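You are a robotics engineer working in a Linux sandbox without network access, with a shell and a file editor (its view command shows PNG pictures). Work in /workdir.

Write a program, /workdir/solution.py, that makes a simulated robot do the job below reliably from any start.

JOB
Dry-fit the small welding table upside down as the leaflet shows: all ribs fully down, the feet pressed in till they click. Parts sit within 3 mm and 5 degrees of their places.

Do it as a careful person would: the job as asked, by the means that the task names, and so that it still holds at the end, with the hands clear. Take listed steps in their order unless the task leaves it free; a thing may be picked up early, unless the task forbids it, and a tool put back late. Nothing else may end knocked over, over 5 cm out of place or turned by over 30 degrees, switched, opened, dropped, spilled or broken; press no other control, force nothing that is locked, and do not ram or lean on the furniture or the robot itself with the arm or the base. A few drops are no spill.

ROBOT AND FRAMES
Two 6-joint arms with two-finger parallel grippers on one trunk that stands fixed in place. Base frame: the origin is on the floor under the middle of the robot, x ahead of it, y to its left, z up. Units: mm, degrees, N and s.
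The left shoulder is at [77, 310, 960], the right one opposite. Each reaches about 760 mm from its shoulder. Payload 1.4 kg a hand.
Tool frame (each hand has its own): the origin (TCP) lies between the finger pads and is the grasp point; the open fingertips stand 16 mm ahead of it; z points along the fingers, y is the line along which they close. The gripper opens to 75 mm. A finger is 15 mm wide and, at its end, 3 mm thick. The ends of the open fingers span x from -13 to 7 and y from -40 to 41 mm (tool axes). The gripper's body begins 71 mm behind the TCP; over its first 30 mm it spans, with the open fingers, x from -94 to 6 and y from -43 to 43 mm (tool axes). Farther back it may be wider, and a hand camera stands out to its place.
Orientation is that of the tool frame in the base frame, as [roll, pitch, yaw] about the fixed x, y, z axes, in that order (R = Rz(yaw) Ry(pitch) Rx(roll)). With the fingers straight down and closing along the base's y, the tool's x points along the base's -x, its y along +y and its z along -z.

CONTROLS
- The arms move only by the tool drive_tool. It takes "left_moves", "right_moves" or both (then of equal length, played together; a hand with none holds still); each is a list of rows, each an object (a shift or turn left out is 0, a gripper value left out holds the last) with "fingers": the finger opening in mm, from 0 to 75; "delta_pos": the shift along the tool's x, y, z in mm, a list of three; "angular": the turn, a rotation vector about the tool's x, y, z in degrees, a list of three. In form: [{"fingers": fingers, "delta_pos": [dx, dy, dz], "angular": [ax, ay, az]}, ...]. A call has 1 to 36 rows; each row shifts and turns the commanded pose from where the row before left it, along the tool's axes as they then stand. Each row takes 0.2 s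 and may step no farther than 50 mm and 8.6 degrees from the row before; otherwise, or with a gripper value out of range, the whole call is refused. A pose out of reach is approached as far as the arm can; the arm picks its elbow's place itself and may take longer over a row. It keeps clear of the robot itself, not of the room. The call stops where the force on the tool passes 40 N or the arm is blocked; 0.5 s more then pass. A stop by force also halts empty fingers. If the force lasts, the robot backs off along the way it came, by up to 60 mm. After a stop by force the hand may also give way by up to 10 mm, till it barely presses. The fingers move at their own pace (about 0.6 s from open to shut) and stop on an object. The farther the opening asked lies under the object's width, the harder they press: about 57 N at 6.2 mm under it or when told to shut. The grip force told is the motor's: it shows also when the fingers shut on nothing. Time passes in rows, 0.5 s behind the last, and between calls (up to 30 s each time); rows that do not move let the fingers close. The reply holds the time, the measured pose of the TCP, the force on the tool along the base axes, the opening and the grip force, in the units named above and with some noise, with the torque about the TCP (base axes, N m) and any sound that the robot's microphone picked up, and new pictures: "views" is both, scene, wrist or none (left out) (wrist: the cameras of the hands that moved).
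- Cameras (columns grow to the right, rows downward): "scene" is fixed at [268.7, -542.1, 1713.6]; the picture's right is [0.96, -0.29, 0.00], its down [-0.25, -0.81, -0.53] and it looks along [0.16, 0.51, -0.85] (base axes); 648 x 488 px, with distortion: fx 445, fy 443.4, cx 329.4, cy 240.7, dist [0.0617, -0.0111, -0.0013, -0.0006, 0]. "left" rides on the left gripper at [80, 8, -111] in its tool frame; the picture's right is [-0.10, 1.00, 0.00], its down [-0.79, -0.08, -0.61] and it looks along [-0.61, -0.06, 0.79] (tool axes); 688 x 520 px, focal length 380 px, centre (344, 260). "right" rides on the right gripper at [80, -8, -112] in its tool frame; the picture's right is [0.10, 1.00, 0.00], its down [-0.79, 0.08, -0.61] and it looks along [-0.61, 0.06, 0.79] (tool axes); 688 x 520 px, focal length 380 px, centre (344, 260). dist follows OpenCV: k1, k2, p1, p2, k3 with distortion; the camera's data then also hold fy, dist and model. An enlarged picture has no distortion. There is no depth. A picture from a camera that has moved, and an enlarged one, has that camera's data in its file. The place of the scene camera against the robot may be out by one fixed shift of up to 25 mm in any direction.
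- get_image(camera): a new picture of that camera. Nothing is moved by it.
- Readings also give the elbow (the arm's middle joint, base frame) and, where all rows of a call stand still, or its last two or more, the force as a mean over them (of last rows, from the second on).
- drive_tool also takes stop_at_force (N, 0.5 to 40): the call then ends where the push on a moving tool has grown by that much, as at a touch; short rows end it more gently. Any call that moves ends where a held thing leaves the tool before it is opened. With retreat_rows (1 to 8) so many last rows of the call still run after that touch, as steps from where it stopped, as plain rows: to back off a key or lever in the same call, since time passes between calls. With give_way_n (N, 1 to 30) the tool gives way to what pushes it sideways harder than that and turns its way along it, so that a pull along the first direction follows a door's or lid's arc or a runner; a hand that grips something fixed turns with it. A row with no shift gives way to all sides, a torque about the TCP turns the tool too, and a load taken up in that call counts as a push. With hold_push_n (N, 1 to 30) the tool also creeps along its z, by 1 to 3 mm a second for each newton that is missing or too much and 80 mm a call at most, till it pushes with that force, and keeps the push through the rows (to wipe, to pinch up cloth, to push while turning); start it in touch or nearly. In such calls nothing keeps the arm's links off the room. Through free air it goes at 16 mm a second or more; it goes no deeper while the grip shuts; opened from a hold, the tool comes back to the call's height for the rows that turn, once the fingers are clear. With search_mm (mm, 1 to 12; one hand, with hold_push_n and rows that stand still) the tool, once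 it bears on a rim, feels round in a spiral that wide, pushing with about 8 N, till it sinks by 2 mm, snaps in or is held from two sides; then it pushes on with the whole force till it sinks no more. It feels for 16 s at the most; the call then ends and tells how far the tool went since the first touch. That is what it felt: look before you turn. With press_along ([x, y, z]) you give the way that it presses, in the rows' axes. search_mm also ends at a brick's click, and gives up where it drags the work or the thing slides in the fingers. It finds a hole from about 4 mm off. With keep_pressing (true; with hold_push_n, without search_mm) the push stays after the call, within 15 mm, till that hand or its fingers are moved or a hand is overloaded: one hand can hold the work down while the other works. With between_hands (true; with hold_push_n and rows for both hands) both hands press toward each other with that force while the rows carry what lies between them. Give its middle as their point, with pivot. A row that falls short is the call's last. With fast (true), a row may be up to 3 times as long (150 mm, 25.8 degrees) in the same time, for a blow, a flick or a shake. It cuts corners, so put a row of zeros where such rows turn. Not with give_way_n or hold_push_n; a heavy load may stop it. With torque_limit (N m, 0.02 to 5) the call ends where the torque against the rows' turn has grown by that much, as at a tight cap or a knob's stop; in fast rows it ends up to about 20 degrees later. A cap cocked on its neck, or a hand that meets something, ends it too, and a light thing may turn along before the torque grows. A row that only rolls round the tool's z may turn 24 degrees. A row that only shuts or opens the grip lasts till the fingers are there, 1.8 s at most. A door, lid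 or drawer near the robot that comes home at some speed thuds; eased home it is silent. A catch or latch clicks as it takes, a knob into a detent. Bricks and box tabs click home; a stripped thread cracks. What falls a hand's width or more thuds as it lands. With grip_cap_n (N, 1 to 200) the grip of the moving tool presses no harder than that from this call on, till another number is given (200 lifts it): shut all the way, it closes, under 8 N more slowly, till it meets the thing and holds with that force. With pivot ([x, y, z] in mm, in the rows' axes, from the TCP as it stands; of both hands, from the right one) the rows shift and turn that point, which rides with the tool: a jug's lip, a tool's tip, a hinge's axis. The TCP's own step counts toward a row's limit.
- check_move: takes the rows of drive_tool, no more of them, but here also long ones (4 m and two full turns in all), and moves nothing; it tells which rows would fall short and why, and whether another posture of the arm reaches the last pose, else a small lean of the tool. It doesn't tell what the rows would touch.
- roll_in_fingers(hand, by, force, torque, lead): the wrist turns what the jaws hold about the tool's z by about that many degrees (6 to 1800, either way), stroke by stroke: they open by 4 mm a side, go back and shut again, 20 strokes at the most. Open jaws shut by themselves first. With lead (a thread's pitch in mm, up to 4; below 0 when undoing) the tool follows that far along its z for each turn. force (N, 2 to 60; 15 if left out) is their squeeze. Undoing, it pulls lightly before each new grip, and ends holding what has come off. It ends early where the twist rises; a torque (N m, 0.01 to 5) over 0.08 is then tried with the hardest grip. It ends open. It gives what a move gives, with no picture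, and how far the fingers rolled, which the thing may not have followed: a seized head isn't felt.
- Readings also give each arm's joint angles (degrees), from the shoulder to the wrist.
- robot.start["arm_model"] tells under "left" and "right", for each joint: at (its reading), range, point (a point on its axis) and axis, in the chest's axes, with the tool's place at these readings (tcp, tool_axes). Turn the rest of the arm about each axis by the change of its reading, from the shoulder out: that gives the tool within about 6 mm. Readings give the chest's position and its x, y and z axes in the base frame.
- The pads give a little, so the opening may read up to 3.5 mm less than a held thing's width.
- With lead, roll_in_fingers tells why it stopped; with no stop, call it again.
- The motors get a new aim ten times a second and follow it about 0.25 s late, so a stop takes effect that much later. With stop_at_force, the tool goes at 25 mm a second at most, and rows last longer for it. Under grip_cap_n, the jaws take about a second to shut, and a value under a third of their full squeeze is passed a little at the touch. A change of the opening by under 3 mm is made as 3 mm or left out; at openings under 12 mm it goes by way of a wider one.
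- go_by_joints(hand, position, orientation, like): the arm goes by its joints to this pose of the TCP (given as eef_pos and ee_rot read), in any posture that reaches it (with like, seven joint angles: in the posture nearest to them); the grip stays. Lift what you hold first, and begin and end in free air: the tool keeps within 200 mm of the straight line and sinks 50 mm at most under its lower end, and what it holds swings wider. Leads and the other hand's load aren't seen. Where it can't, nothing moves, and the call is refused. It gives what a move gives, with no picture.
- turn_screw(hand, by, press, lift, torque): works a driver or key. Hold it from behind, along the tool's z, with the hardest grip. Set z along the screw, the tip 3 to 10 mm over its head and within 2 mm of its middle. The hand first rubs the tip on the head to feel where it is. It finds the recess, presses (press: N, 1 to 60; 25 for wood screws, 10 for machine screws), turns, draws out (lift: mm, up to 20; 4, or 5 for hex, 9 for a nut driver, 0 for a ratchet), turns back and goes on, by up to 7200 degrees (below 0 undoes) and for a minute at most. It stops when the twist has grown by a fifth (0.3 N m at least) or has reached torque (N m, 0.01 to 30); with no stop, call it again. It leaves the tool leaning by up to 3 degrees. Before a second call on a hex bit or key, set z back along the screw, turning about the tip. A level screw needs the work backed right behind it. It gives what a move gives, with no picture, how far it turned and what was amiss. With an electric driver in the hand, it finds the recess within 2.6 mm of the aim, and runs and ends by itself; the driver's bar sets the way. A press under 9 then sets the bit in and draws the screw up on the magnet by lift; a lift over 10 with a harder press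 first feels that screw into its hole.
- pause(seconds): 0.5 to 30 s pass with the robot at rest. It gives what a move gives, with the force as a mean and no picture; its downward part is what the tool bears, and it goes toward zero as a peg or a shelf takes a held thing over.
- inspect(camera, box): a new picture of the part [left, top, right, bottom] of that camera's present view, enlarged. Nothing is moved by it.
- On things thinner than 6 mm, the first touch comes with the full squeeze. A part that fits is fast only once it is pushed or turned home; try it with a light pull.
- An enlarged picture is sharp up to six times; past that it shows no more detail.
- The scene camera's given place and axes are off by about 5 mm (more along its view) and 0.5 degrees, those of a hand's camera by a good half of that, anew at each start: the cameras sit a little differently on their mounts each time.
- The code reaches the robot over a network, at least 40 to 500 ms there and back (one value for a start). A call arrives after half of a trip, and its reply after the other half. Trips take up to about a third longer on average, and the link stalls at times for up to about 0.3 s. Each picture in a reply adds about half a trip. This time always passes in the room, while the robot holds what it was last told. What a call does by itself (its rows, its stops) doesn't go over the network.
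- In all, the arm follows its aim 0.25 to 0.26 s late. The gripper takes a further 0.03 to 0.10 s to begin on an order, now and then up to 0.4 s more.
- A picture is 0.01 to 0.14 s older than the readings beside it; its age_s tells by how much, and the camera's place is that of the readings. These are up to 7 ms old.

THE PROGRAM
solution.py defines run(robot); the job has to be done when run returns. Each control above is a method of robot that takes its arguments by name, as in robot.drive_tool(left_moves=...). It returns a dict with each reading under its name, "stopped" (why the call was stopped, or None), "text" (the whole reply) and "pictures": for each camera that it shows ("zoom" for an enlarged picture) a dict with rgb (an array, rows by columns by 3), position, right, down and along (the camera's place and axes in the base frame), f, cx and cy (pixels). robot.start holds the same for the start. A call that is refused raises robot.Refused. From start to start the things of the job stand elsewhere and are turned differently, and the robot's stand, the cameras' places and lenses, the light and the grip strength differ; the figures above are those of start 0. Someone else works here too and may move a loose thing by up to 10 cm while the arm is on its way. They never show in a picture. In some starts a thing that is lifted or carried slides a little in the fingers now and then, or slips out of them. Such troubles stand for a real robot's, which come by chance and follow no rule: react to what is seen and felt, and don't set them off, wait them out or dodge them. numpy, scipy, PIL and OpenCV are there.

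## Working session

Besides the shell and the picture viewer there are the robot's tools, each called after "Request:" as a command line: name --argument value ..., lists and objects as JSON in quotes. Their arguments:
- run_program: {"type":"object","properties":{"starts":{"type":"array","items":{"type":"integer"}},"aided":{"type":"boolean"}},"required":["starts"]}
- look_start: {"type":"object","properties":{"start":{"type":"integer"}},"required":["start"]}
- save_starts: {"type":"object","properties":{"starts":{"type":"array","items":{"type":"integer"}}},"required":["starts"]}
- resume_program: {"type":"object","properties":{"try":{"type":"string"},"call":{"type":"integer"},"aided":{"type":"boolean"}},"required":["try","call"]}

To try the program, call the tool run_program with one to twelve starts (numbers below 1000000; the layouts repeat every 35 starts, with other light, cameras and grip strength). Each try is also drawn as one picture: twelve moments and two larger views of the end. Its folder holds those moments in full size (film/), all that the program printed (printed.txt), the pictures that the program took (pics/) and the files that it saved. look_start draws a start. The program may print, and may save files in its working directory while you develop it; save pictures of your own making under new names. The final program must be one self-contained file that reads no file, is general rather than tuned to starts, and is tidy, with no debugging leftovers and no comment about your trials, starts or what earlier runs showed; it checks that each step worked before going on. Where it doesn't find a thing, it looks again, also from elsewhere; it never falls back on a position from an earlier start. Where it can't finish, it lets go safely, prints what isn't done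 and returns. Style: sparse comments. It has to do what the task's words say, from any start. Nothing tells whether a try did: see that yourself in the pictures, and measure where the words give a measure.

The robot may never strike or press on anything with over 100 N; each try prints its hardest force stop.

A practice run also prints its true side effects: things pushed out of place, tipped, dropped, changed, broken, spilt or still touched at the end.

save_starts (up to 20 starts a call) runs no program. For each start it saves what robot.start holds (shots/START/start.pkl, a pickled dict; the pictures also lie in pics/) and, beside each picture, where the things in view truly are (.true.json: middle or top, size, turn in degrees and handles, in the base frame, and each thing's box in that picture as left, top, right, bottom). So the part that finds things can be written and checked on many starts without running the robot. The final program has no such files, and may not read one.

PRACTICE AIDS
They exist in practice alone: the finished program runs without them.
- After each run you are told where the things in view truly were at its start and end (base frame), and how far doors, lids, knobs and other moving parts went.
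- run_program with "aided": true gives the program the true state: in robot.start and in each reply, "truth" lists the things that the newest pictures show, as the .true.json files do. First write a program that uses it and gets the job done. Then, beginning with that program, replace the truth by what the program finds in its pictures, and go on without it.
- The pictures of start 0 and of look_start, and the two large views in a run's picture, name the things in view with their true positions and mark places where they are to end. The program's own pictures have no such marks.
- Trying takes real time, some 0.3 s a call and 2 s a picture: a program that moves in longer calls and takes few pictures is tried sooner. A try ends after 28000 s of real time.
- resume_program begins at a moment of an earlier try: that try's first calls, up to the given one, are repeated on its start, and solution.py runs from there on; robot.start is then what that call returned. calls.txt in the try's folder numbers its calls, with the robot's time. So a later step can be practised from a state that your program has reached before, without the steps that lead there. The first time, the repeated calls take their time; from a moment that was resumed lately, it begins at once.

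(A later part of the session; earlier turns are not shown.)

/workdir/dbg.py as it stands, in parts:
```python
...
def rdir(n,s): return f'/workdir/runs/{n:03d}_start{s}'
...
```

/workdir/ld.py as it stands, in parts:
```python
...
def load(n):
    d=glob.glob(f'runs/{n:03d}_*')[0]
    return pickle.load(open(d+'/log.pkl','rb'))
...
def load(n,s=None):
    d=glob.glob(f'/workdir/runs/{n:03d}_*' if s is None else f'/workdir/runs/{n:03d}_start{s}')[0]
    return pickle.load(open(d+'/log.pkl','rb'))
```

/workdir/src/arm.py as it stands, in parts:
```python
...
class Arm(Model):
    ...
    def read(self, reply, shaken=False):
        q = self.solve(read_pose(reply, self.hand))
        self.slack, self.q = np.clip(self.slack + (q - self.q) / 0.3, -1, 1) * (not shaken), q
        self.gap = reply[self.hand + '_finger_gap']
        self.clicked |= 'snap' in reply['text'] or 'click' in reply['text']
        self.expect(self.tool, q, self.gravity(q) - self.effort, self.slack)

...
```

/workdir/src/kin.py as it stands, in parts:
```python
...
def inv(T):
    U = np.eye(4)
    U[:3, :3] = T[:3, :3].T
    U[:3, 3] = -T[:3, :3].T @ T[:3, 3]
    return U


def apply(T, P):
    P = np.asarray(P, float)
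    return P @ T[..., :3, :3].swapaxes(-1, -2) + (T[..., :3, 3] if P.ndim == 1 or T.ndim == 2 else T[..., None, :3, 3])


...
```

```bash
cd /workdir; ./S 36; W=130 ./L 36 71 "HOP|landed|pushed|upright|seen|check|lowered|poised|press |REPLY|CRASH|TROUBLE|END|SEEK|review|letting" 2000 | awk '$1>=400 && $1<=760' | cut -c1-125 | head -130
```

```text
64: ins 18 snap 4 hops 20 stops 0 383:Lost leg insert  624 1664 END cpu 87.49
65: ins 18 snap 4 hops 22 stops 0 52:('the plate is not where it was') [<FrameSummar 108:Lost foot bring_plate 182:Lost long insert 393:Lost cross pick  778 2142 END cpu 151.23
66: ins 18 snap 4 hops 20 stops 0 314:Lost cross insert  664 1836 END cpu 91.73
67: ins 18 snap 4 hops 19 stops 0  596 1524 END cpu 58.50
68: ins 20 snap 4 hops 18 stops 0  640 1638 END cpu 59.76
69: ins 21 snap 4 hops 18 stops 0  616 1594 END cpu 62.14
70: ins 21 snap 4 hops 20 stops 0 459:Lost foot pick 503:Jammed('a foot does not click') [<FrameSummary  666 1704 END cpu 86.72
71: ins 66 snap 1 hops 29 stops 0 50:('a part was not found') []  583:Jammed('a foot does not click') [<FrameSummary 654:Jammed('a part does not go in') [<FrameSummary 721:Jammed('a part does not go in') [<FrameSummary 794:Jammed('a part does not go in') [<FrameSummary 864:Jammed('a part does not go in') [<FrameSummary 933:Jammed('a part does not go in') [<FrameSummary 1005:Jammed('a part does not go in') [<FrameSummar 1073:Jammed('a part does not go in') [<FrameSummar 1145:Jammed('a part does not go in') [<FrameSummar 1209:Jammed('a part does not go in') [<FrameSummar 1278:Jammed('a part does not go in') [<FrameSummar 1346:Jammed('a part does not go in') [<FrameSummar 1364:Lost foot pick 1445:Jammed('a part does not go in') [<FrameSummar 1457:CRASH   1457 3669 END cpu 170.18
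72: ins 18 snap 4 hops 18 stops 0  573 1478 END cpu 57.72
73: ins 18 snap 4 hops 22 stops 0 317:Lost cross insert 428:Lost leg insert  683 1905 END cpu 117.00
74: ins 18 snap 4 hops 19 stops 0  607 1489 END cpu 58.67
75: ins 31 snap 4 hops 21 stops 0 707:Jammed('a part does not go in') [<FrameSummary 781:Jammed('a foot does not click') [<FrameSummary  853 2506 END cpu 76.09
402 967 poised [1.8 1.0 46.5 2.9 -2.9 0.0]
403 970 landed [1.0 0.3 40.7 2.7 -2.9 -0.2]
404 973 pushed [1.8 -2.1 35.3 2.8 -2.8 -0.7]
405 976 upright [0.6 -0.0 24.7 -0.0 0.1 -0.5]
406 978 lowered [0.5 0.5 6.7 0.2 0.0 -0.4]
407 979 lowered [0.6 0.7 1.3 0.1 -0.2 -0.2]
409 979 seen [0.5 -1.1 -0.3 -0.4 0.2 -0.6]
410 984 letting go [-0.7 -0.7 -0.5 0.4 -0.1 0.1]
414 990 check leg False 0.86 89.22 [0.1 -0.3 0.1 -0.1 -0.0 0.0] #146 #147
414 990 check leg True 0.91 87.03 [-0.1 -0.2 0.4 -0.6 -0.5 -0.2] #146 #147
414 990 HOP leg left True 8.39 [292.5 529.4 858.4] [532.1 9.8 866.0] [-3.2 -40.0] 30.00 [0.0 0.0 0.0]
428 1040 poised [0.5 -1.6 46.5 -2.9 -2.7 -0.2]
433 1052 poised [0.2 -0.7 46.4 -2.8 -2.8 -0.2]
434 1054 landed [2.9 -1.8 45.1 -3.2 -3.1 0.1]
435 1058 pushed [1.4 1.4 38.7 -3.2 -3.1 0.7]
436 1061 upright [0.1 1.1 29.4 -0.1 0.4 0.5]
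437 1063 lowered [0.2 0.3 11.9 -0.4 0.0 0.4]
438 1064 lowered [1.0 0.7 2.2 -0.2 0.1 0.3]
440 1064 seen [-0.0 0.8 -0.4 -0.1 0.9 -0.1]
441 1068 letting go [-0.4 1.0 -0.8 -0.2 0.1 0.1]
445 1075 check leg False 0.93 61.01 [0.2 0.2 0.1 -0.2 -0.0 0.0] #155 #156
445 1075 check leg True 0.92 61.82 [0.2 0.3 0.3 -0.5 -0.1 -0.1] #155 #156
445 1075 HOP leg right True 5.28 [233.3 166.7 860.9] [307.3 -138.7 866.0] [-1.7 -20.0] 30.00 [0.0 0.0 0.0]
458 1122 poised [1.6 2.2 47.8 3.1 -3.1 0.1]
463 1134 poised [1.4 1.8 47.8 3.0 -3.1 0.1]
464 1136 landed [0.8 0.1 41.2 3.0 -2.9 -0.0]
465 1140 pushed [1.3 -0.3 40.1 3.1 -3.2 -0.5]
466 1143 upright [0.1 -0.2 33.8 -0.1 0.3 -0.3]
467 1144 lowered [0.2 0.0 17.4 -0.2 0.3 -0.3]
468 1146 lowered [0.4 0.5 1.5 0.1 -0.2 -0.2]
470 1146 seen [0.0 -1.6 1.1 -0.6 -0.0 -0.6]
471 1150 letting go [-0.7 -0.2 -0.6 0.1 -0.1 -0.1]
475 1157 check leg False 0.83 103.58 [0.2 0.3 0.3 0.2 0.0 -0.0] #164 #165
475 1157 check leg True 0.86 103.02 [0.1 0.2 0.4 0.4 -0.1 0.0] #164 #165
475 1157 HOP leg left True 3.26 [308.1 442.9 859.8] [298.9 -5.3 866.0] [-1.7 -20.0] 30.00 [0.0 0.0 0.0]
488 1204 poised [2.5 2.5 47.7 3.1 -3.1 -0.0]
491 1208 poised [1.1 1.9 47.5 2.9 -2.9 -0.1]
492 1211 landed [3.3 2.5 46.3 3.3 -3.2 -0.1]
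493 1214 pushed [-0.7 0.8 39.0 3.2 -2.7 -0.2]
494 1217 upright [-1.5 1.0 31.0 0.3 0.4 0.0]
495 1219 lowered [-0.6 1.0 14.7 0.3 0.3 -0.2]
496 1220 lowered [-0.4 1.2 2.2 0.4 0.1 -0.2]
498 1220 seen [-1.5 -0.7 -0.1 0.2 1.4 -0.1]
499 1225 letting go [0.6 -0.1 -0.6 -0.1 -0.1 -0.0]
503 1231 check leg False 0.80 102.85 [0.2 -1.0 0.1 -0.0 -0.0 0.1] #173 #174
503 1231 check leg True 0.86 106.67 [0.1 -1.1 0.2 0.9 0.3 0.2] #173 #174
503 1231 HOP foot right True 7.12 [326.1 -496.2 762.6] [540.9 -123.9 878.0] [-4.0 -24.0] 29.60 [0.0 0.0 0.0]
517 1278 poised [1.7 1.2 14.1 2.9 -2.7 0.2]
521 1286 poised [0.7 1.2 14.4 3.0 -2.8 -0.0]
522 1289 landed [3.6 2.0 11.8 3.0 -3.5 -0.0]
523 1292 pushed [-3.7 -6.4 3.7 2.0 -1.9 0.2]
524 1296 upright [0.8 -0.2 1.3 -0.1 -0.2 0.0]
526 1296 seen [-0.8 -1.0 0.6 0.1 -0.0 -0.3]
527 1298 press 6 [0.8 -0.0 1.0 0.0 -0.2 -0.1] False
528 1299 press 10 [0.9 0.0 1.2 -0.0 -0.3 0.1] False
529 1300 REPLY drive_tool None heard: snap
529 1300 press 14 [2.0 0.2 0.4 0.0 -0.4 -0.0] True
530 1302 press 18 [2.1 -0.5 0.2 -0.0 -0.3 0.0] True
532 1307 letting go [-1.2 -0.5 0.3 0.1 -0.2 0.0]
536 1314 HOP foot right True 10.27 [558.0 -431.7 763.4] [532.7 10.3 878.0] [-7.8 -45.0] 29.60 [0.0 0.0 0.0]
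550 1360 poised [0.6 0.7 16.1 2.9 -2.8 -0.2]
553 1364 poised [1.7 1.3 14.7 3.1 -2.8 -0.1]
554 1366 landed [0.9 2.0 12.0 3.1 -3.0 0.1]
555 1370 pushed [-1.4 -3.8 12.3 2.2 -2.8 -0.4]
556 1373 upright [-0.6 -1.1 10.3 0.1 -0.1 0.1]
557 1374 lowered [1.7 -0.7 10.4 0.0 -1.1 0.0]
558 1378 lowered [4.4 -2.5 10.6 -0.3 -1.3 -0.5]
559 1382 lowered [2.3 3.5 10.7 0.6 -1.0 -0.1]
561 1382 seen [2.7 3.5 13.0 0.6 -10.1 -0.3]
563 1388 poised [1.2 2.1 13.9 2.9 -2.8 0.1]
568 1400 poised [0.9 1.2 14.6 3.0 -2.8 0.1]
569 1403 landed [0.4 1.5 11.4 2.9 -2.8 0.1]
570 1406 pushed [-1.3 -4.0 12.1 2.0 -2.7 -0.3]
571 1409 upright [-0.1 0.4 10.3 0.4 -0.3 0.1]
572 1411 lowered [0.5 1.2 10.2 0.3 -0.7 0.2]
573 1415 lowered [5.4 2.5 4.7 0.5 -1.0 -0.3]
575 1415 seen [6.3 0.9 1.5 0.4 6.3 -0.8]
576 1417 press 6 [6.1 1.1 0.3 0.7 -0.7 -0.2] False
577 1418 press 10 [6.5 2.4 -0.3 0.8 -1.0 -0.1] False
578 1420 REPLY drive_tool stopped in row 4 (right hand): the arm was blocked; the commanded pose is now the measured one stop
580 1422 press 14 [8.2 1.7 -0.5 1.0 -1.5 -0.3] False
583 1430 TROUBLE Jammed('a foot does not click') [<FrameSummary file solution.py, line 2124 in insert>] 
590 1450 letting go [0.4 0.4 0.1 0.0 -0.2 -0.0]
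592 1456 HOP foot right True 10.02 [560.9 -292.1 761.8] [532.5 10.2 878.0] [-6.1 -35.0] 29.60 [0.0 0.0 0.0]
605 1499 poised [0.1 2.3 14.1 3.1 -2.9 0.2]
610 1511 poised [1.1 1.1 15.0 3.1 -2.8 0.1]
611 1513 landed [-9.3 -4.3 -0.9 1.8 -0.5 0.2]
612 1516 pushed [-35.4 -29.7 -21.7 -3.6 5.4 0.1]
613 1520 upright [-8.9 -6.3 -11.4 -1.2 2.3 0.1]
615 1520 seen [-13.3 -6.5 -8.4 -1.1 6.8 -0.1]
617 1527 poised [1.1 0.6 15.9 2.9 -3.0 -0.2]
620 1531 poised [1.2 1.1 14.1 3.0 -2.7 -0.0]
621 1534 landed [-9.6 -3.4 -2.2 1.6 -0.4 0.2]
622 1537 pushed [-32.6 -26.8 -16.6 -3.0 4.9 0.3]
623 1540 upright [-8.8 -4.3 -16.0 -1.3 2.4 0.1]
625 1540 seen [-11.3 -5.1 -15.7 -1.6 7.8 -0.3]
631 1558 poised [1.0 1.4 15.8 3.1 -2.9 0.1]
636 1570 poised [0.1 1.8 17.4 2.9 -2.9 0.1]
637 1572 landed [-10.8 -4.0 -4.2 1.2 -0.1 0.3]
638 1576 pushed [-33.5 -28.0 -21.6 -3.3 5.1 0.0]
639 1579 upright [-9.4 -6.8 -14.4 -1.6 2.5 0.0]
641 1579 seen [-10.1 -8.0 -14.3 -1.6 3.3 0.0]
645 1594 poised [1.5 2.0 13.7 3.0 -2.9 0.2]
648 1598 poised [1.4 1.9 16.8 3.2 -2.9 0.1]
649 1600 landed [-9.1 -3.0 -0.8 1.7 -0.6 0.4]
650 1604 pushed [-33.9 -29.4 -23.3 -3.4 5.3 0.1]
651 1607 upright [-9.7 -6.9 -12.6 -1.4 2.4 0.2]
653 1607 seen [-9.5 -8.7 -13.4 -1.8 2.7 -0.3]
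654 1610 TROUBLE Jammed('a part does not go in') [<FrameSummary file solution.py, line 2121 in insert>] 
661 1633 letting go [-0.3 -0.0 -0.1 0.2 -0.0 -0.3]
663 1639 HOP foot right True 16.36 [271.9 -419.8 761.6] [533.0 10.0 878.0] [-6.1 -35.0] 29.60 [0.0 0.0 0.0]
674 1672 poised [0.5 1.2 14.6 2.9 -2.7 -0.0]
679 1684 poised [0.1 0.3 13.2 3.0 -2.8 -0.1]
680 1687 landed [-11.0 -3.7 -2.2 1.6 -0.3 0.3]
681 1690 pushed [-33.8 -29.7 -22.7 -3.5 5.1 0.1]
682 1693 upright [-10.6 -6.2 -18.1 -1.5 2.9 0.2]
684 1693 seen [-16.2 -8.0 -15.1 -1.6 -0.4 0.4]
686 1700 poised [1.9 2.4 15.0 3.1 -2.9 -0.0]
689 1705 poised [1.2 2.0 15.8 3.0 -2.8 0.1]
690 1707 landed [-9.1 -3.5 -1.7 1.7 -0.3 0.1]
691 1711 pushed [-32.5 -28.1 -19.7 -3.3 5.3 -0.0]
692 1714 upright [-8.6 -7.2 -15.1 -1.4 2.5 0.1]
694 1714 seen [-9.5 -7.9 -15.0 -1.6 3.5 0.1]
699 1728 poised [0.2 0.9 13.4 2.9 -2.6 0.2]
703 1736 poised [0.7 1.1 15.3 2.9 -2.9 0.1]
704 1738 landed [-7.1 -3.2 1.2 1.8 -1.1 0.1]
705 1742 pushed [-31.7 -26.4 -17.9 -2.9 4.6 0.1]
706 1745 upright [-8.6 -4.1 -11.2 -1.2 2.0 0.1]
708 1745 seen [-9.0 -5.6 -11.1 -1.3 2.9 -0.1]
710 1752 poised [0.8 1.1 14.7 2.9 -2.7 0.1]
```

```bash
cd /workdir; W=170 ./L 36 71 "." 3000 | awk '$1>=536 && $1<=592' | grep -vE "go (left|right)" | cut -c1-150
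```

```text
536 1314 plate 0.88 398.57 4.36 [0.0 0.2 -0.3 0.0 0.2 -0.1] [-0.2 -0.1 -0.2] #182
536 1314 plate 0.88 599.67 1.03 [-0.3 0.2 -0.2 -0.0 -0.0 0.1] [-0.0 0.1 0.1] #183
536 1314 HOP foot right True 10.27 [558.0 -431.7 763.4] [532.7 10.3 878.0] [-7.8 -45.0] 29.60 [0.0 0.0 0.0]
538 1321 spot foot 1.00 35.82 1.00 [4.6 -0.8 -1.2 -0.0 0.9 0.5] #184
539 1325   still [-1.3 1.6 -2.0] [1.1 0.7 3.0 -1.2 0.6 2.0]
540 1329   still [-1.9 1.0 -1.1] [0.4 -1.4 4.5 -0.8 1.0 -0.5]
541 1333   still [-1.8 0.9 -2.6] [-0.3 1.7 2.4 0.3 -1.2 -1.6]
542 1338 at grasp [0.5 0.8 0.4 -0.2 0.0 -0.0]
543 1340 gripped 28.80 [0.7 0.9 0.2 -0.2 0.1 0.0]
546 1351 watch 2.34 0.89 0.00 [366.7 190.0 935.3]
548 1351 plate 0.88 599.67 1.23 [-0.3 0.1 -0.3 -0.0 -0.0 0.0] [0.0 0.1 0.0] #186
548 1351 plate 0.94 70.39 2.65 [0.1 0.5 0.7 -0.1 0.0 0.2] [-0.2 -0.1 0.0] #185
548 1351 held foot 0.76 35.99 [2.7 0.6 -0.2 0.0 -0.5 0.4] [0.3 0.2 0.1 0.5 0.4 0.7] #185 #186
548 1351 held foot 0.76 36.13 [3.4 0.6 -0.4 0.1 -0.4 0.0] [0.3 0.3 0.1 0.5 0.4 0.8] #185 #186
549 1356   still [-1.2 -1.4 -3.5] [-0.6 1.3 3.6 -0.9 -1.2 -1.1]
550 1360   still [-0.7 -0.6 0.1] [0.3 -0.2 -1.2 4.0 1.5 1.3]
550 1360 poised [0.6 0.7 16.1 2.9 -2.8 -0.2]
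552 1360 plate 0.88 577.43 0.69 [-0.3 -0.0 -0.2 0.0 0.0 0.0] [0.1 0.1 0.0] #188
552 1360 plate 0.92 130.26 0.74 [-0.1 0.3 0.2 0.0 -0.0 0.1] [-0.1 -0.2 0.1] #187
552 1360 held foot 0.72 39.04 [-0.2 -0.0 0.0 -0.1 0.2 -0.0] [0.3 0.2 0.1 0.4 0.4 0.7] #187 #188
552 1360 held foot 0.70 39.96 [-0.8 -0.0 0.2 -0.1 0.2 0.2] [0.3 0.2 0.1 0.5 0.4 0.7] #187 #188
553 1364   still [0.4 0.0 -1.3] [-0.8 2.4 -2.1 1.1 -1.4 1.2]
553 1364 poised [1.7 1.3 14.7 3.1 -2.8 -0.1]
554 1366 landed [0.9 2.0 12.0 3.1 -3.0 0.1]
555 1370 pushed [-1.4 -3.8 12.3 2.2 -2.8 -0.4]
556 1373 upright [-0.6 -1.1 10.3 0.1 -0.1 0.1]
557 1374 lowered [1.7 -0.7 10.4 0.0 -1.1 0.0]
558 1378 lowered [4.4 -2.5 10.6 -0.3 -1.3 -0.5]
559 1382 lowered [2.3 3.5 10.7 0.6 -1.0 -0.1]
561 1382 plate 0.88 570.22 1.90 [-0.1 -0.1 -0.2 0.1 -0.1 -0.1] [-0.1 -0.1 0.0] #190
561 1382 pressed 0.92 134.75 [1.2 -0.2 -0.5 0.2 -0.1 0.0] #189
561 1382 held foot 0.65 34.23 [-0.0 0.1 0.0 0.2 -0.0 0.2] [0.2 0.2 0.1 0.4 0.4 0.6] #189 #190
561 1382 held foot 0.78 30.21 [-2.3 0.2 2.5 0.2 -8.9 0.1] [0.3 0.2 0.2 0.5 0.5 0.7] #189 #190
561 1382 seen [2.7 3.5 13.0 0.6 -10.1 -0.3]
563 1388   still [-0.2 0.8 -2.1] [0.7 3.9 -2.9 1.2 -0.3 0.2]
563 1388 poised [1.2 2.1 13.9 2.9 -2.8 0.1]
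565 1388 plate 0.87 580.88 1.01 [-0.2 -0.1 0.1 -0.0 0.1 0.0] [0.2 0.2 -0.1] #192
565 1388 plate 0.84 172.33 2.99 [0.9 0.5 0.2 0.0 -0.0 -0.2] [0.2 -0.1 -0.1] #191
565 1388 held foot 0.69 39.04 [0.1 0.2 -0.4 0.0 0.5 -0.4] [0.2 0.2 0.2 0.5 0.5 0.6] #191 #192
565 1388 held foot 0.66 46.00 [-3.5 -0.2 0.1 -0.5 0.7 0.6] [0.2 0.2 0.2 0.5 0.6 0.7] #191 #192
566 1393   still [-0.2 -1.3 -2.6] [-1.4 1.7 1.4 -0.1 -1.6 -0.1]
567 1397   still [-1.4 -1.0 -2.7] [0.2 0.9 2.7 0.7 0.5 0.7]
568 1400   still [-0.4 -0.1 -1.4] [-0.4 1.2 0.2 0.2 -1.9 -0.7]
568 1400 poised [0.9 1.2 14.6 3.0 -2.8 0.1]
569 1403 landed [0.4 1.5 11.4 2.9 -2.8 0.1]
570 1406 pushed [-1.3 -4.0 12.1 2.0 -2.7 -0.3]
571 1409 upright [-0.1 0.4 10.3 0.4 -0.3 0.1]
572 1411 lowered [0.5 1.2 10.2 0.3 -0.7 0.2]
573 1415 lowered [5.4 2.5 4.7 0.5 -1.0 -0.3]
575 1415 plate 0.84 580.87 0.61 [0.0 0.2 -0.3 0.0 -0.0 0.0] [-0.2 -0.1 0.1] #194
575 1415 pressed 0.81 183.61 [0.2 -1.5 0.3 0.5 -0.3 0.2] #193
575 1415 held foot 0.62 22.37 [0.3 0.1 -0.2 0.1 0.4 0.1] [0.3 0.2 0.2 0.5 0.6 0.6] #193 #194
575 1415 held foot 0.90 22.50 [3.4 0.2 -3.1 0.2 7.6 0.2] [0.3 0.3 0.1 0.5 0.5 0.7] #193 #194
575 1415 seen [6.3 0.9 1.5 0.4 6.3 -0.8]
576 1417 press 6 [6.1 1.1 0.3 0.7 -0.7 -0.2] False
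577 1418 press 10 [6.5 2.4 -0.3 0.8 -1.0 -0.1] False
578 1420 REPLY drive_tool stopped in row 4 (right hand): the arm was blocked; the commanded pose is now the measured one stopped in row 4 (right hand)
580 1422 press 14 [8.2 1.7 -0.5 1.0 -1.5 -0.3] False
583 1430 TROUBLE Jammed('a foot does not click') [<FrameSummary file solution.py, line 2124 in insert>] 
583 1430 False
584 1430 held foot 0.68 22.00 [-0.1 0.1 -0.0 -0.3 1.8 -0.1] [0.6 0.2 0.2 0.5 0.4 0.7] #195
584 1430 held foot 0.68 22.00 [-0.2 0.0 0.6 -0.2 5.1 -0.1] [1.4 0.3 0.3 0.5 0.5 0.9] #195
587 1440 held foot 1.00 22.00 [0.4 0.0 0.2 -0.2 -0.2 0.0] [0.6 0.2 0.2 0.5 0.4 0.8] #196
588 1444   still [-0.9 -0.6 -0.5] [-0.6 -0.4 2.0 -1.0 0.2 0.2]
589 1446 set down [-1.3 -0.1 -2.2 -0.2 0.5 -0.2]
590 1450 letting go [0.4 0.4 0.1 0.0 -0.2 -0.0]
592 1456 HOP foot right True 10.02 [560.9 -292.1 761.8] [532.5 10.2 878.0] [-6.1 -35.0] 29.60 [0.0 0.0 0.0]
```

```bash
cd /workdir; for s in 64 65 66 67 68 69 70 71 72 73 74 75; do echo "== $s"; awk '/ HOP /{f=($4=="foot")} f&&/ HOP /{printf "\n%s %s l%s: ",$1,$5,$(NF-4)} f&&/ (landed|pushed|upright|seen) /{gsub(/[\[\]]/,""); printf "%s(%.0f,%.0f,%.0f) ",substr($3,1,1),$4,$5,$6} f&&/ lowered /{printf "L "} f&&/snap/{printf "SNAP"}' runs/036_start$s/log.txt | cut -c1-230 | head -8; echo; done | grep -v '^$'
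```

```text
== 64
487 right l-35.0]: l(-4,0,6) p(-4,-3,3) u(-2,2,1) s(-0,-0,1) SNAP
521 left l-35.0]: l(-3,2,5) p(-3,4,3) u(0,-0,1) s(1,0,-0) SNAP
555 right l-12.0]: l(3,2,13) p(-6,-5,8) u(0,0,3) s(-0,0,0) SNAP
587 right l-35.0]: l(-5,-3,5) p(-7,-4,2) u(-0,0,1) s(0,-0,0) SNAP
== 65
643 right l-24.0]: l(-5,-0,5) p(-4,5,3) u(-1,0,1) s(-1,-0,2) SNAP
674 left l-12.0]: l(4,2,14) p(-4,-6,8) u(1,0,3) s(-0,-0,1) SNAP
707 right l-12.0]: l(-1,-1,9) p(-6,4,6) u(-0,-1,1) s(-1,-0,1) SNAP
739 right l-12.0]: l(-2,-0,8) p(-5,-5,5) u(0,-1,3) s(0,-1,2) SNAP
== 66
532 right l-24.0]: l(-3,-1,4) p(-4,-5,2) u(0,0,1) s(-0,-0,1) SNAP
565 right l-45.0]: l(-3,-1,6) p(-3,-4,4) u(-0,0,3) s(-1,-0,2) SNAP
597 right l-12.0]: l(-2,1,8) p(-6,4,6) u(1,-1,3) s(-0,-0,1) SNAP
626 right l-24.0]: l(-4,1,7) p(-5,4,4) u(-0,0,2) s(-0,-0,1) SNAP
== 67
459 right l-24.0]: l(-5,-0,4) p(-5,-4,3) u(1,0,1) s(2,-0,1) SNAP
492 left l-35.0]: l(-1,2,6) p(-2,4,2) u(0,-0,1) s(1,0,-0) SNAP
524 right l-12.0]: l(-3,0,7) p(-6,-4,5) u(1,1,2) s(0,0,0) SNAP
557 right l-24.0]: l(-2,-3,6) p(-6,-4,3) u(-0,0,2) s(-0,0,1) SNAP
== 68
476 right l-24.0]: l(-3,3,5) p(-2,6,3) u(2,0,1) s(1,1,2) SNAP
511 right l-12.0]: l(-0,0,10) p(-8,-4,10) u(-4,-0,9) L L L s(7,4,10) l(-3,-0,8) p(-9,-4,9) u(-4,0,7) L L L s(2,-0,-2) SNAP
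559 right l-12.0]: l(2,-2,13) p(-5,6,12) u(-1,1,3) s(-0,1,1) SNAP
590 right l-45.0]: l(1,-2,13) p(-2,3,13) u(2,-1,11) L L L s(-1,-6,12) l(2,-2,13) p(-2,6,8) u(2,2,4) s(-0,0,2) SNAP
== 69
459 left l-24.0]: l(-4,1,3) p(-5,5,2) u(0,-1,1) s(2,-0,-0) SNAP
489 right l-24.0]: l(-0,1,11) p(-5,-3,11) u(-2,0,10) L L L s(0,3,10) l(0,1,11) p(-7,-4,11) u(-2,0,9) L L L s(1,-2,11) l(-4,0,5) p(-5,-3,3) u(0,1,0) s(-0,-0,1) SNAP
550 right l-24.0]: l(3,-1,12) p(-1,4,13) u(-3,2,2) s(-1,2,2) SNAP
581 right l15.0]: l(1,-1,8) p(3,-5,7) u(-1,-0,3) s(2,-1,1) SNAP
== 70
457 left l-45.0]: 
474 right l-45.0]: l(-3,-2,4) p(-2,-3,4) u(-1,-1,2) s(-2,-1,2) 
512 right l-45.0]: l(1,3,13) p(-0,-1,14) u(-1,-1,2) s(-2,-0,2) SNAP
544 right l-35.0]: l(2,3,13) p(-3,-4,10) u(-4,-1,3) s(-5,-1,3) SNAP
574 right l-24.0]: l(2,-2,12) p(-1,3,13) u(-3,1,3) s(-2,2,2) SNAP
604 right l-24.0]: l(2,-2,12) p(-1,2,13) u(3,-2,12) L L s(9,-6,13) l(1,-2,13) p(-0,3,13) u(4,-1,12) L s(6,-1,12) l(-3,2,7) p(-6,5,5) u(-2,-0,2) s(1,-0,0) SNAP
== 71
503 right l-24.0]: l(4,2,12) p(-4,-6,4) u(1,-0,1) s(-1,-1,1) SNAP
536 right l-45.0]: l(1,2,12) p(-1,-4,12) u(-1,-1,10) L L L s(3,4,13) l(0,2,11) p(-1,-4,12) u(-0,0,10) L L s(6,1,2) 
592 right l-35.0]: l(-9,-4,-1) p(-35,-30,-22) u(-9,-6,-11) s(-13,-6,-8) l(-10,-3,-2) p(-33,-27,-17) u(-9,-4,-16) s(-11,-5,-16) l(-11,-4,-4) p(-34,-28,-22) u(-9,-7,-14) s(-10,-8,-14) l(-9,-3,-1) p(-34,-29,-23) u(-10,-7,-13) s(-10,-
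663 right l-35.0]: l(-11,-4,-2) p(-34,-30,-23) u(-11,-6,-18) s(-16,-8,-15) l(-9,-4,-2) p(-32,-28,-20) u(-9,-7,-15) s(-10,-8,-15) l(-7,-3,1) p(-32,-26,-18) u(-9,-4,-11) s(-9,-6,-11) l(-11,-4,-3) p(-34,-29,-21) u(-8,-6,-15) s(-9,-8,
730 right l-45.0]: l(-11,-7,-5) p(-32,-28,-25) u(-11,-7,-18) s(-11,-8,-20) l(-10,-4,0) p(-31,-28,-24) u(-12,-6,-17) s(-12,-7,-19) l(-10,-4,-3) p(-34,-30,-23) u(-10,-6,-14) s(-11,-8,-15) l(-10,-3,-4) p(-34,-29,-24) u(-11,-6,-17) s(
803 right l-35.0]: l(-8,-3,1) p(-34,-30,-22) u(-8,-6,-15) s(-15,-7,-11) l(-8,-3,-0) p(-32,-28,-23) u(-8,-5,-14) s(-10,-6,-14) l(-9,-5,-3) p(-32,-28,-19) u(-9,-5,-17) s(-9,-6,-18) l(-9,-5,-1) p(-35,-29,-24) u(-8,-5,-12) s(-9,-6,-12
873 right l-45.0]: l(-11,-6,-5) p(-31,-30,-24) u(-13,-9,-18) s(-19,-11,-15) l(-10,-3,-2) p(-32,-29,-24) u(-11,-6,-16) s(-12,-8,-17) l(-9,-6,-2) p(-33,-31,-28) u(-10,-7,-15) s(-10,-8,-17) l(-10,-4,-2) p(-34,-30,-28) u(-10,-7,-16) s
== 72
438 right l-35.0]: l(-3,-2,5) p(-3,-5,5) u(0,0,2) s(0,-0,1) SNAP
475 right l-24.0]: l(-4,-0,5) p(-3,-6,3) u(0,0,1) s(1,-0,1) SNAP
505 right l-12.0]: l(-1,0,8) p(-5,4,5) u(0,-0,2) s(-0,-0,1) SNAP
537 right l-35.0]: l(-2,2,8) p(-6,3,6) u(1,-1,3) s(-0,-0,1) SNAP
== 73
535 right l-35.0]: l(3,-3,13) p(-2,0,14) u(-3,1,3) s(-1,1,1) SNAP
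568 right l-24.0]: l(-2,-2,5) p(-3,-5,3) u(1,-0,0) s(-0,-0,2) SNAP
599 right l-24.0]: l(3,-1,12) p(-1,4,13) u(-4,1,2) s(-2,1,2) SNAP
629 left l5.0]: 
645 left l-12.0]: l(2,-2,13) p(-6,5,13) u(-1,1,4) s(-0,0,1) SNAP
== 74
477 right l-35.0]: l(1,2,12) p(-2,-2,13) u(-3,-1,2) s(-2,-1,1) SNAP
511 right l-24.0]: l(0,1,11) p(-4,-5,11) u(-2,-2,2) s(-2,-3,2) SNAP
540 right l-35.0]: l(-4,1,6) p(-4,2,4) u(0,-1,2) s(0,-0,1) SNAP
571 right l-35.0]: l(2,2,12) p(-3,-6,9) u(1,-2,3) s(0,-2,1) SNAP
== 75
525 left l-35.0]: l(-1,-0,10) p(-6,5,10) u(-2,1,9) L L L s(-2,5,11) l(-1,-0,9) p(-4,7,4) u(-4,2,-1) s(1,1,1) SNAP
574 right l-24.0]: l(-3,-1,6) p(-4,-5,3) u(1,1,1) s(3,0,0) SNAP
606 right l-24.0]: l(2,-0,12) p(-0,4,13) u(-3,0,2) s(-1,1,2) SNAP
635 right l-12.0]: l(4,-2,14) p(0,3,14) u(4,-3,14) L L L s(10,-3,14) l(1,-2,12) p(-0,3,12) u(3,-2,12) L s(7,-1,11) l(3,-2,13) p(-1,4,13) u(3,-1,12) L L L s(7,-0,12) l(2,-4,14) p(-3,-1,14) u(3,-4,14) L L L s(2,-8,13) 
715 right l-24.0]: l(3,-2,13) p(0,2,13) u(4,-3,12) L s(8,-2,12) l(2,-1,12) p(0,3,13) u(4,-2,12) L s(7,-2,11) l(2,-2,13) p(-1,3,13) u(5,-2,12) L s(7,-1,11) l(-3,2,6) p(-6,4,6) u(-3,0,2) s(-3,0,1) 
790 right l0.0]: l(1,0,9) p(-18,-16,10) u(-12,-11,9) s(-13,-12,10) l(0,0,10) p(-9,-6,11) u(-4,-0,9) L L L s(2,8,10) l(1,-0,8) p(-4,-5,6) u(1,-0,2) s(2,-1,2) SNAP
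```

```bash
cd /workdir; python - <<'E'
from dbg import *
fs=sorted((f for f in glob.glob(rdir(36,71)+'/pics/*.png') if not os.path.basename(f).startswith('000')),key=lambda f:int(os.path.basename(f).split('_')[0]))
rows=[]
for ks,box in (((187,189,191,193),(270,130,420,280)),((188,190,192,194),None)):
    a,b=[],[]
    for k in ks:
        ov=cv2.imread(rdir(36,71)+f'/ov/{k}.jpg'); raw=cv2.convertScaleAbs(cv2.imread(fs[k-1]),alpha=1.8)
        if box is None:
            a.append(cv2.resize(ov,(400,302))); continue
        x0,y0,x1,y1=box
        a.append(cv2.resize(ov[y0:y1,x0:x1],(400,400),interpolation=cv2.INTER_CUBIC)); b.append(cv2.resize(raw[y0:y1,x0:x1],(400,400),interpolation=cv2.INTER_CUBIC))
    rows.append(np.hstack(a)); 
    if b: rows.append(np.hstack(b))
cv2.imwrite('v/m.png',np.vstack(rows))
E
```

```text
(no output)
```

View /workdir/v/m.png

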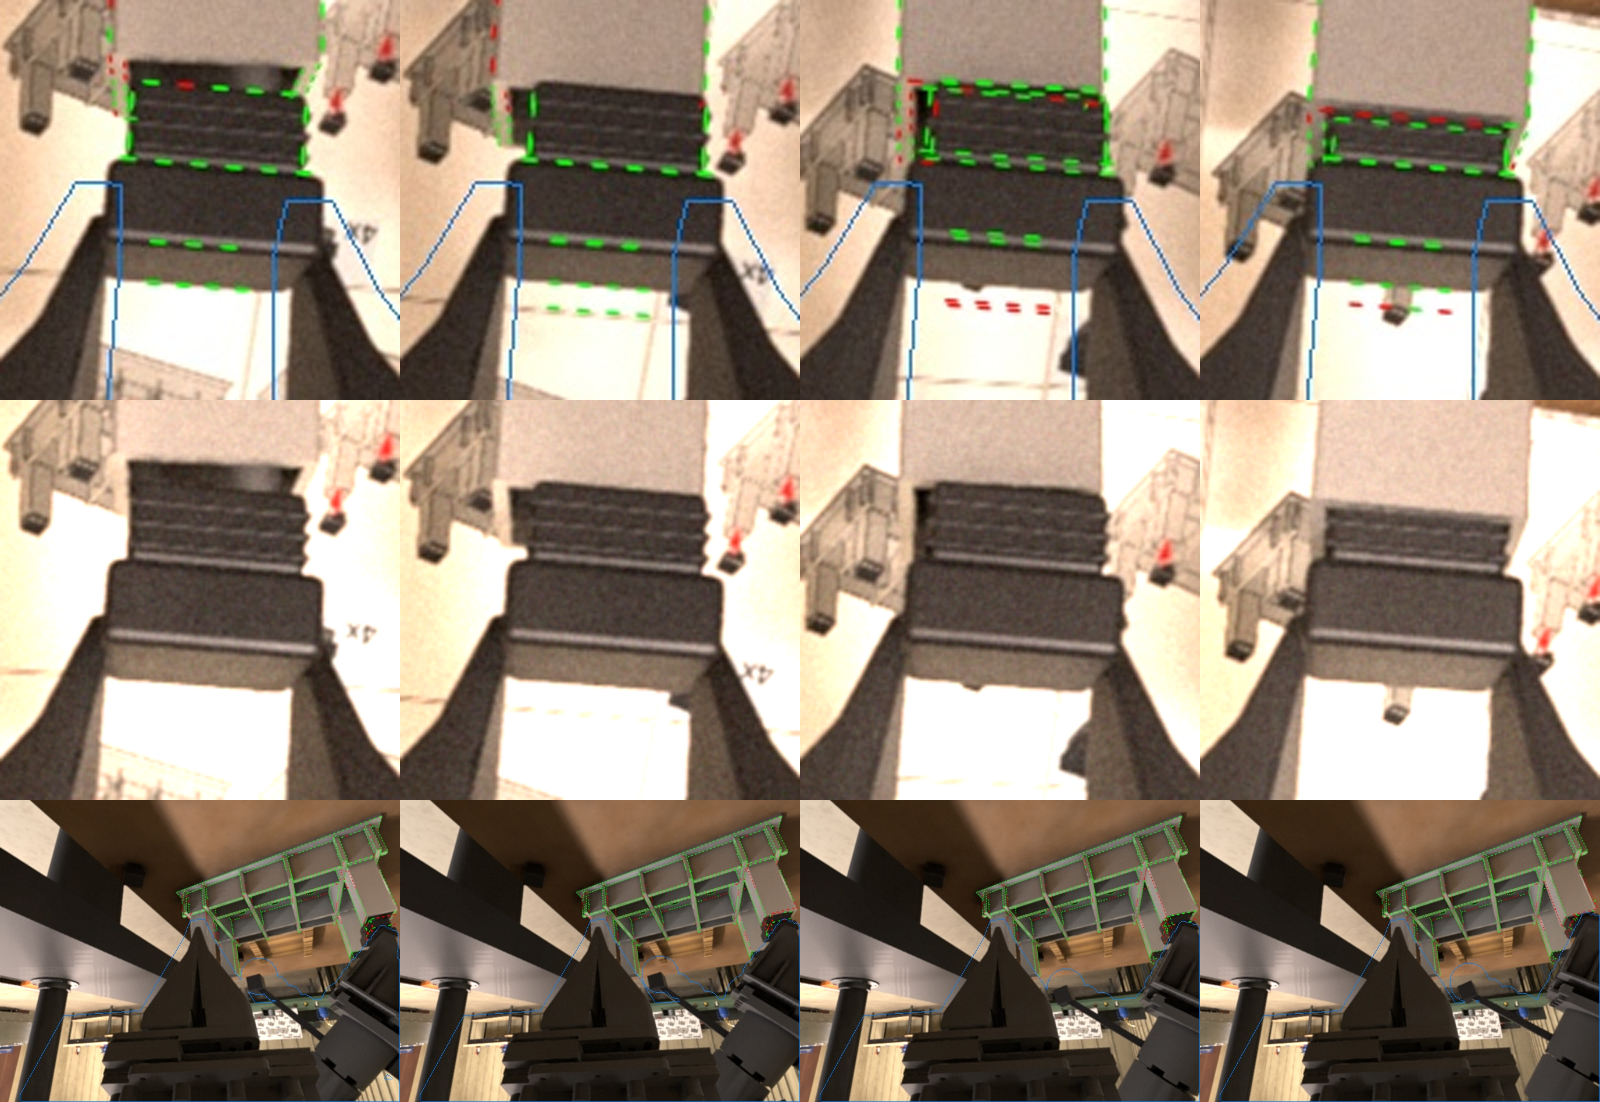

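```bash
cd /workdir; W=200 ./L 36 70 "." 3000 | awk '$1>=490 && $1<=512' | grep -vE "go (left|right)|still|plate" | cut -c1-190;  W=200 ./L 36 75 "." 3000 | awk '$1>=768 && $1<=790' | grep -vE "go (left|right)|still|plate" | cut -c1-190; for f in runs/03[46]_start*/log.txt; do awk '/ press /{if($NF=="True"&&!d){printf "%s ",$4; d=1}} / HOP /{d=0}' $f; echo -n "| "; done; python - <<'E'
from dbg import *
fs=sorted((f for f in glob.glob(rdir(36,71)+'/pics/*.png') if not os.path.basename(f).startswith('000')),key=lambda f:int(os.path.basename(f).split('_')[0]))
cv2.imwrite('v/m.png',np.hstack([cv2.convertScaleAbs(cv2.imread(fs[k-1]),alpha=1.5) for k in (194,195)]))
E
```

```text
490 1291 poised [1.0 1.4 16.0 3.0 -3.0 0.1]
491 1293 landed [-3.2 -1.7 3.5 2.0 -1.8 0.2]
492 1297 pushed [-2.0 -3.4 4.0 1.9 -2.2 0.3]
493 1300 upright [-0.9 -0.8 2.1 -0.2 0.1 0.1]
495 1300 pressed 0.94 117.24 [0.2 0.1 0.3 0.0 0.1 -0.1] #164
495 1300 held foot 0.95 21.20 [-0.6 0.0 -0.0 -0.1 0.3 0.1] [0.4 0.3 0.1 0.4 0.4 0.7] #164 #165
495 1300 seen [-1.6 -0.6 1.7 -0.3 0.6 0.3]
496 1302 press 6 [1.1 0.4 2.0 0.0 -0.2 0.1] False
497 1303 press 10 [1.6 0.1 1.9 0.1 -0.5 -0.1] False
498 1305 REPLY drive_tool stopped in row 4 (right hand): the arm was blocked; the commanded pose is now the measured one stopped in row 4 (right hand): the arm was blocked; the commanded pos
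500 1307 press 14 [0.7 -0.4 3.1 -0.2 -0.4 0.0] False
503 1315 TROUBLE Jammed('a foot does not click') [<FrameSummary file solution.py, line 2124 in insert>] 
503 1315 False
504 1315 held foot 1.00 17.00 [0.3 0.4 -0.3 0.3 1.1 0.1] [0.6 0.2 0.2 0.4 0.4 0.8] #166
507 1328 held foot 0.91 22.00 [1.0 0.1 1.0 -0.0 -0.5 0.1] [0.6 0.2 0.2 0.4 0.4 0.8] #167
507 1328 held foot 0.91 22.00 [1.6 0.1 0.9 -0.1 -0.8 0.1] [0.9 0.2 0.3 0.5 0.6 0.9] #167
509 1335 set down [1.6 -0.2 2.6 0.0 -0.5 -0.1]
510 1339 letting go [-0.0 -0.6 -0.1 0.3 -0.0 -0.1]
512 1346 HOP foot right True 19.26 [403.3 -419.5 766.6] [559.5 19.7 878.0] [-7.8 -45.0] 29.60 [0.0 0.0 0.0]
768 2273 pushed [-5.7 4.2 6.2 -1.9 -1.6 -0.7]
769 2277 upright [-2.8 0.4 1.5 0.2 0.5 -0.4]
771 2277 pressed 0.92 599.62 [-0.3 0.2 0.2 -0.1 0.1 0.3] #237
771 2277 held foot 0.66 37.91 [-0.8 -0.1 -0.3 0.1 -0.3 0.2] [0.2 0.2 0.1 0.5 0.5 0.5] #237 #238
771 2277 held foot 0.62 39.59 [-3.1 0.1 -0.3 -0.3 3.1 0.3] [0.2 0.2 0.1 0.5 0.5 0.6] #237 #238
771 2277 seen [-3.1 0.4 1.2 0.5 0.3 -0.4]
772 2280 press 6 [-2.7 0.1 1.3 0.3 0.1 -0.2] False
773 2282 press 10 [-2.3 -0.6 1.4 0.0 0.3 -0.3] False
774 2284 press 14 [-2.1 -0.2 1.3 -0.1 -0.0 -0.3] False
775 2286 press 18 [-2.1 0.1 1.2 0.0 0.0 -0.1] False
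776 2288 press 22 [-3.7 2.1 -3.0 0.6 0.5 -0.2] False
777 2290 press 26 [-3.0 2.2 -2.9 0.6 0.4 -0.1] False
781 2301 TROUBLE Jammed('a foot does not click') [<FrameSummary file solution.py, line 2124 in insert>] 
781 2301 False
782 2301 held foot 0.79 19.00 [0.0 -0.1 0.0 -0.0 -0.5 -0.0] [0.5 0.2 0.3 0.5 0.5 0.5] #239
782 2301 held foot 0.96 25.67 [2.2 -0.1 3.7 -0.7 1.6 -0.0] [0.9 0.2 0.4 0.5 0.5 0.6] #239
785 2312 held foot 0.92 25.67 [-0.3 0.2 0.2 -0.3 0.0 -0.0] [0.7 0.2 0.3 0.4 0.4 0.5] #240
785 2312 held foot 1.00 24.00 [-0.8 0.4 0.4 -0.5 0.2 -0.1] [0.8 0.2 0.4 0.5 0.5 0.6] #240
787 2320 set down [0.1 0.0 -0.2 0.1 0.0 -0.1]
788 2324 letting go [0.9 1.4 -0.4 0.0 0.1 0.1]
790 2331 HOP foot right True 5.16 [402.1 -419.9 763.8] [295.6 -80.4 878.0] [1.0 0.0] 29.60 [0.0 0.0 0.0]
18 14 18 18 | 18 18 18 18 | 18 18 14 14 | | 14 14 14 18 | 18 18 18 18 | 18 18 18 18 | 18 18 18 14 | 18 18 18 18 | 14 18 18 | 18 18 18 18 | 14 14 18 18 | 18 14 14 14 | 18 14 18 18 | 14 18 14 14 | 18 18 18 14 | 14 14 18 18 | 14 | 18 14 18 14 | 14 14 14 18 | 14 18 18 18 | 18 18 18 18 | 
```

View /workdir/v/m.png

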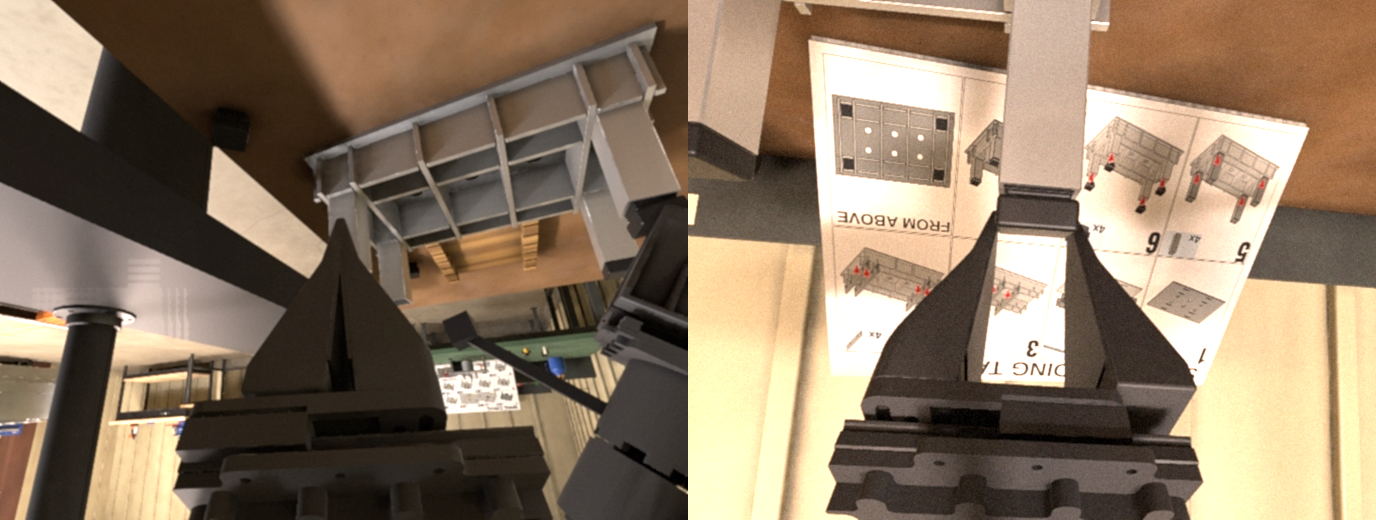

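```bash
cd /workdir; cat > t56.py <<'E'
from dbg import *
import re
for d in sorted(glob.glob('runs/03[46]_start*')):
    E={e['pic']:e for e in pickle.load(open(d+'/events.pkl','rb'))}; L=open(d+'/log.txt').read().split('\n'); out=[]; last=None; cur=None
    for l in L:
        w=l.split()
        if w[2:4]==['held','foot']: last=int(re.findall(r'#(\d+)',l)[0])
        if w[2:4]==['press','6']:
            e=E[last]; G=inv(e['held'][1]); tips=apply(G,[(-5,0,16),(8,0,16)])
            cur=[f"{w[0]} d{-tips[:,2].min():.1f} x{np.hypot(*tips.mean(0)[:2]):.0f} l{np.degrees(np.arccos(-G[2,2])):.0f}",'NO']; out.append(cur)
        if w[2:3]==['press'] and w[-1]=='True' and cur[1]=='NO': cur[1]=w[3]
    print(d[5:],' | '.join(' '.join(c) for c in out))
E
python t56.py
```

```text
034_start35 476 d10.5 x4 l46 18 | 508 d12.1 x1 l38 14 | 538 d8.6 x0 l23 18 | 570 d10.2 x1 l23 18
034_start38 531 d10.1 x2 l23 18 | 563 d9.2 x1 l36 18 | 598 d10.3 x0 l12 18 | 629 d10.9 x2 l13 18
034_start41 544 d10.4 x6 l45 18 | 575 d9.5 x0 l23 18 | 608 d11.1 x1 l25 14 | 639 d9.9 x2 l23 14
034_start43 
034_start45 497 d12.0 x3 l45 14 | 530 d8.1 x1 l23 14 | 559 d8.4 x1 l23 14 | 593 d10.8 x0 l11 18
034_start46 639 d11.6 x0 l12 18 | 674 d11.1 x3 l23 18 | 708 d11.9 x1 l12 18 | 743 d14.2 x1 l20 18
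034_start47 569 d12.8 x6 l34 18 | 602 d9.3 x2 l20 18 | 649 d12.5 x6 l22 18 | 681 d12.1 x1 l45 18
034_start48 507 d11.2 x1 l34 18 | 541 d9.3 x1 l24 18 | 587 d8.7 x10 l12 18 | 620 d9.0 x0 l36 14
034_start49 587 d8.1 x3 l11 18 | 621 d11.7 x4 l34 18 | 654 d10.0 x0 l12 18 | 690 d12.4 x7 l25 18
034_start50 518 d12.7 x5 l31 14 | 549 d9.5 x1 l22 18 | 580 d8.4 x3 l17 18 | 637 d5.6 x4 l18 NO
036_start64 510 d10.8 x1 l36 18 | 544 d10.7 x1 l35 18 | 577 d13.2 x2 l12 18 | 610 d11.5 x5 l35 18
036_start65 665 d10.9 x0 l26 14 | 698 d11.6 x0 l11 14 | 729 d8.2 x2 l10 18 | 764 d12.7 x1 l12 18
036_start66 555 d10.5 x1 l25 18 | 587 d11.9 x4 l46 14 | 617 d10.2 x2 l11 14 | 651 d10.2 x0 l23 14
036_start67 482 d8.5 x1 l23 18 | 515 d9.3 x3 l35 14 | 547 d11.3 x0 l12 18 | 582 d9.9 x2 l25 18
036_start68 502 d10.1 x2 l20 14 | 549 d6.9 x5 l10 18 | 581 d11.4 x3 l12 14 | 627 d15.1 x4 l40 14
036_start69 479 d8.0 x1 l23 18 | 540 d9.4 x0 l22 18 | 571 d10.9 x2 l23 18 | 603 d9.8 x2 l14 14
036_start70 496 d10.1 x5 l47 NO | 534 d10.6 x6 l46 14 | 565 d11.2 x0 l38 14 | 594 d10.8 x1 l25 18 | 652 d11.7 x0 l26 18
036_start71 527 d11.0 x3 l22 14 | 576 d10.6 x1 l36 NO
036_start72 465 d11.2 x2 l35 18 | 496 d9.4 x1 l23 14 | 527 d12.7 x1 l11 18 | 560 d11.0 x4 l33 14
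036_start73 559 d11.9 x2 l37 14 | 590 d8.1 x0 l22 14 | 620 d9.5 x5 l23 14 | 669 d12.7 x1 l11 18
036_start74 502 d11.5 x1 l35 14 | 530 d10.0 x0 l23 18 | 561 d12.5 x2 l38 18 | 593 d11.1 x1 l33 18
036_start75 564 d7.0 x5 l42 18 | 596 d9.2 x1 l23 18 | 625 d9.6 x3 l24 18 | 772 d7.9 x1 l33 NO | 839 d11.0 x1 l1 18
```

```bash
cd /workdir; cat > t57.py <<'E'
import glob,sys,collections
C=collections.defaultdict(collections.Counter); bad=[]
for d in sorted(g for p in sys.argv[1:] for g in glob.glob(f'runs/{p}_start*')):
    k=None;n=0
    for l in list(open(d+'/log.txt'))+['0 0 HOP x']:
        w=l.split()
        if w[2:3]==['HOP']:
            if n: C[k][n]+=1
            if n>1 and k!='foot': bad.append(f'{d[5:]}@{c}:{k}{n}')
            k,n,c=w[3],0,w[0]
        n+=w[2:3]==['seen']
for k in C: print(k,sorted(C[k].items()))
print(*bad)
E
python t57.py 034 036; cat src/exp.py | head -40
```

```text
long [(1, 85), (2, 3)]
cross [(1, 128), (2, 1), (3, 2)]
leg [(1, 82), (2, 1), (3, 1), (4, 2)]
foot [(1, 74), (2, 5), (3, 4), (4, 14)]
034_start38@101:long2 034_start43@155:long2 034_start45@366:leg2 034_start46@474:leg4 034_start48@316:cross3 034_start49@405:leg4 034_start49@474:leg3 036_start69@77:long2 036_start71@208:cross2 036_start75@186:cross3
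import pickle
np.set_printoptions(precision=2,suppress=True,linewidth=200)
class X:
    def __init__(s,robot,h,log):
        s.robot,s.h,s.log=robot,h,log; s.c=Chain(robot.start,h); s.cmd=read_pose(robot.start,h); s.r=robot.start
    def note(s,tag,r):
        s.r=r; s.log.append(dict(tag=tag,h=s.h,cmd=s.cmd.copy(),r=r)); return r
    def send(s,Ts,tag='',fingers=None,**k):
        rows=[]
        for T in Ts:
            D=inv(s.cmd)@T; row={'delta_pos':D[:3,3].tolist(),'angular':rotv(D).tolist()}
            if fingers is not None: row['fingers']=fingers
            rows.append(row); s.cmd=T.copy()
        for i in range(0,len(rows),36): r=s.robot.drive_tool(**{s.h+'_moves':rows[i:i+36]},**k)
        return s.note(tag,r)
    def goq(s,q,tag='',step=35,**k):
        q0=s.c.ik(s.cmd); n=1
        while True:
            Ts=[s.c.fk(q0+(q-q0)*i/n) for i in range(n+1)]
            if all(np.linalg.norm(a[:3,3]-b[:3,3])<step and np.linalg.norm(rotv(inv(a)@b))<7.5 for a,b in zip(Ts,Ts[1:])): break
            n+=1
        return s.send(Ts[1:],tag,**k)
    def go(s,T,tag='',**k):
        q=s.c.ik(T,margin=1); assert q is not None,(tag,T)
        return s.goq(q,tag,**k)
    def line(s,d,n,tag='',**k):
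        return s.send([shifted(s.cmd,np.array(d)*(i+1)/n) for i in range(n)],tag,**k)
    def pic(s,tag,box=None,cam=None):
        cam=cam or s.h
        r=s.robot.get_image(camera=cam) if box is None else s.robot.inspect(camera=cam,box=box)
        s.log.append(dict(tag=tag,h=s.h,cmd=s.cmd.copy(),r=s.r,pic=list(r['pictures'].values())[0],box=box))
    def show(s,tag):
        r=s.r; M=read_pose(r,s.h)
        print(tag,r['time'],'at',M[:3,3],'err',M[:3,3]-s.cmd[:3,3],rotv(M@inv(s.cmd)),'F',r[s.h+'_ft_force'],r['stopped'], '|'.join(l for l in r['text'].split('\n') if not l.startswith(('left','right','chest','time'))))
```

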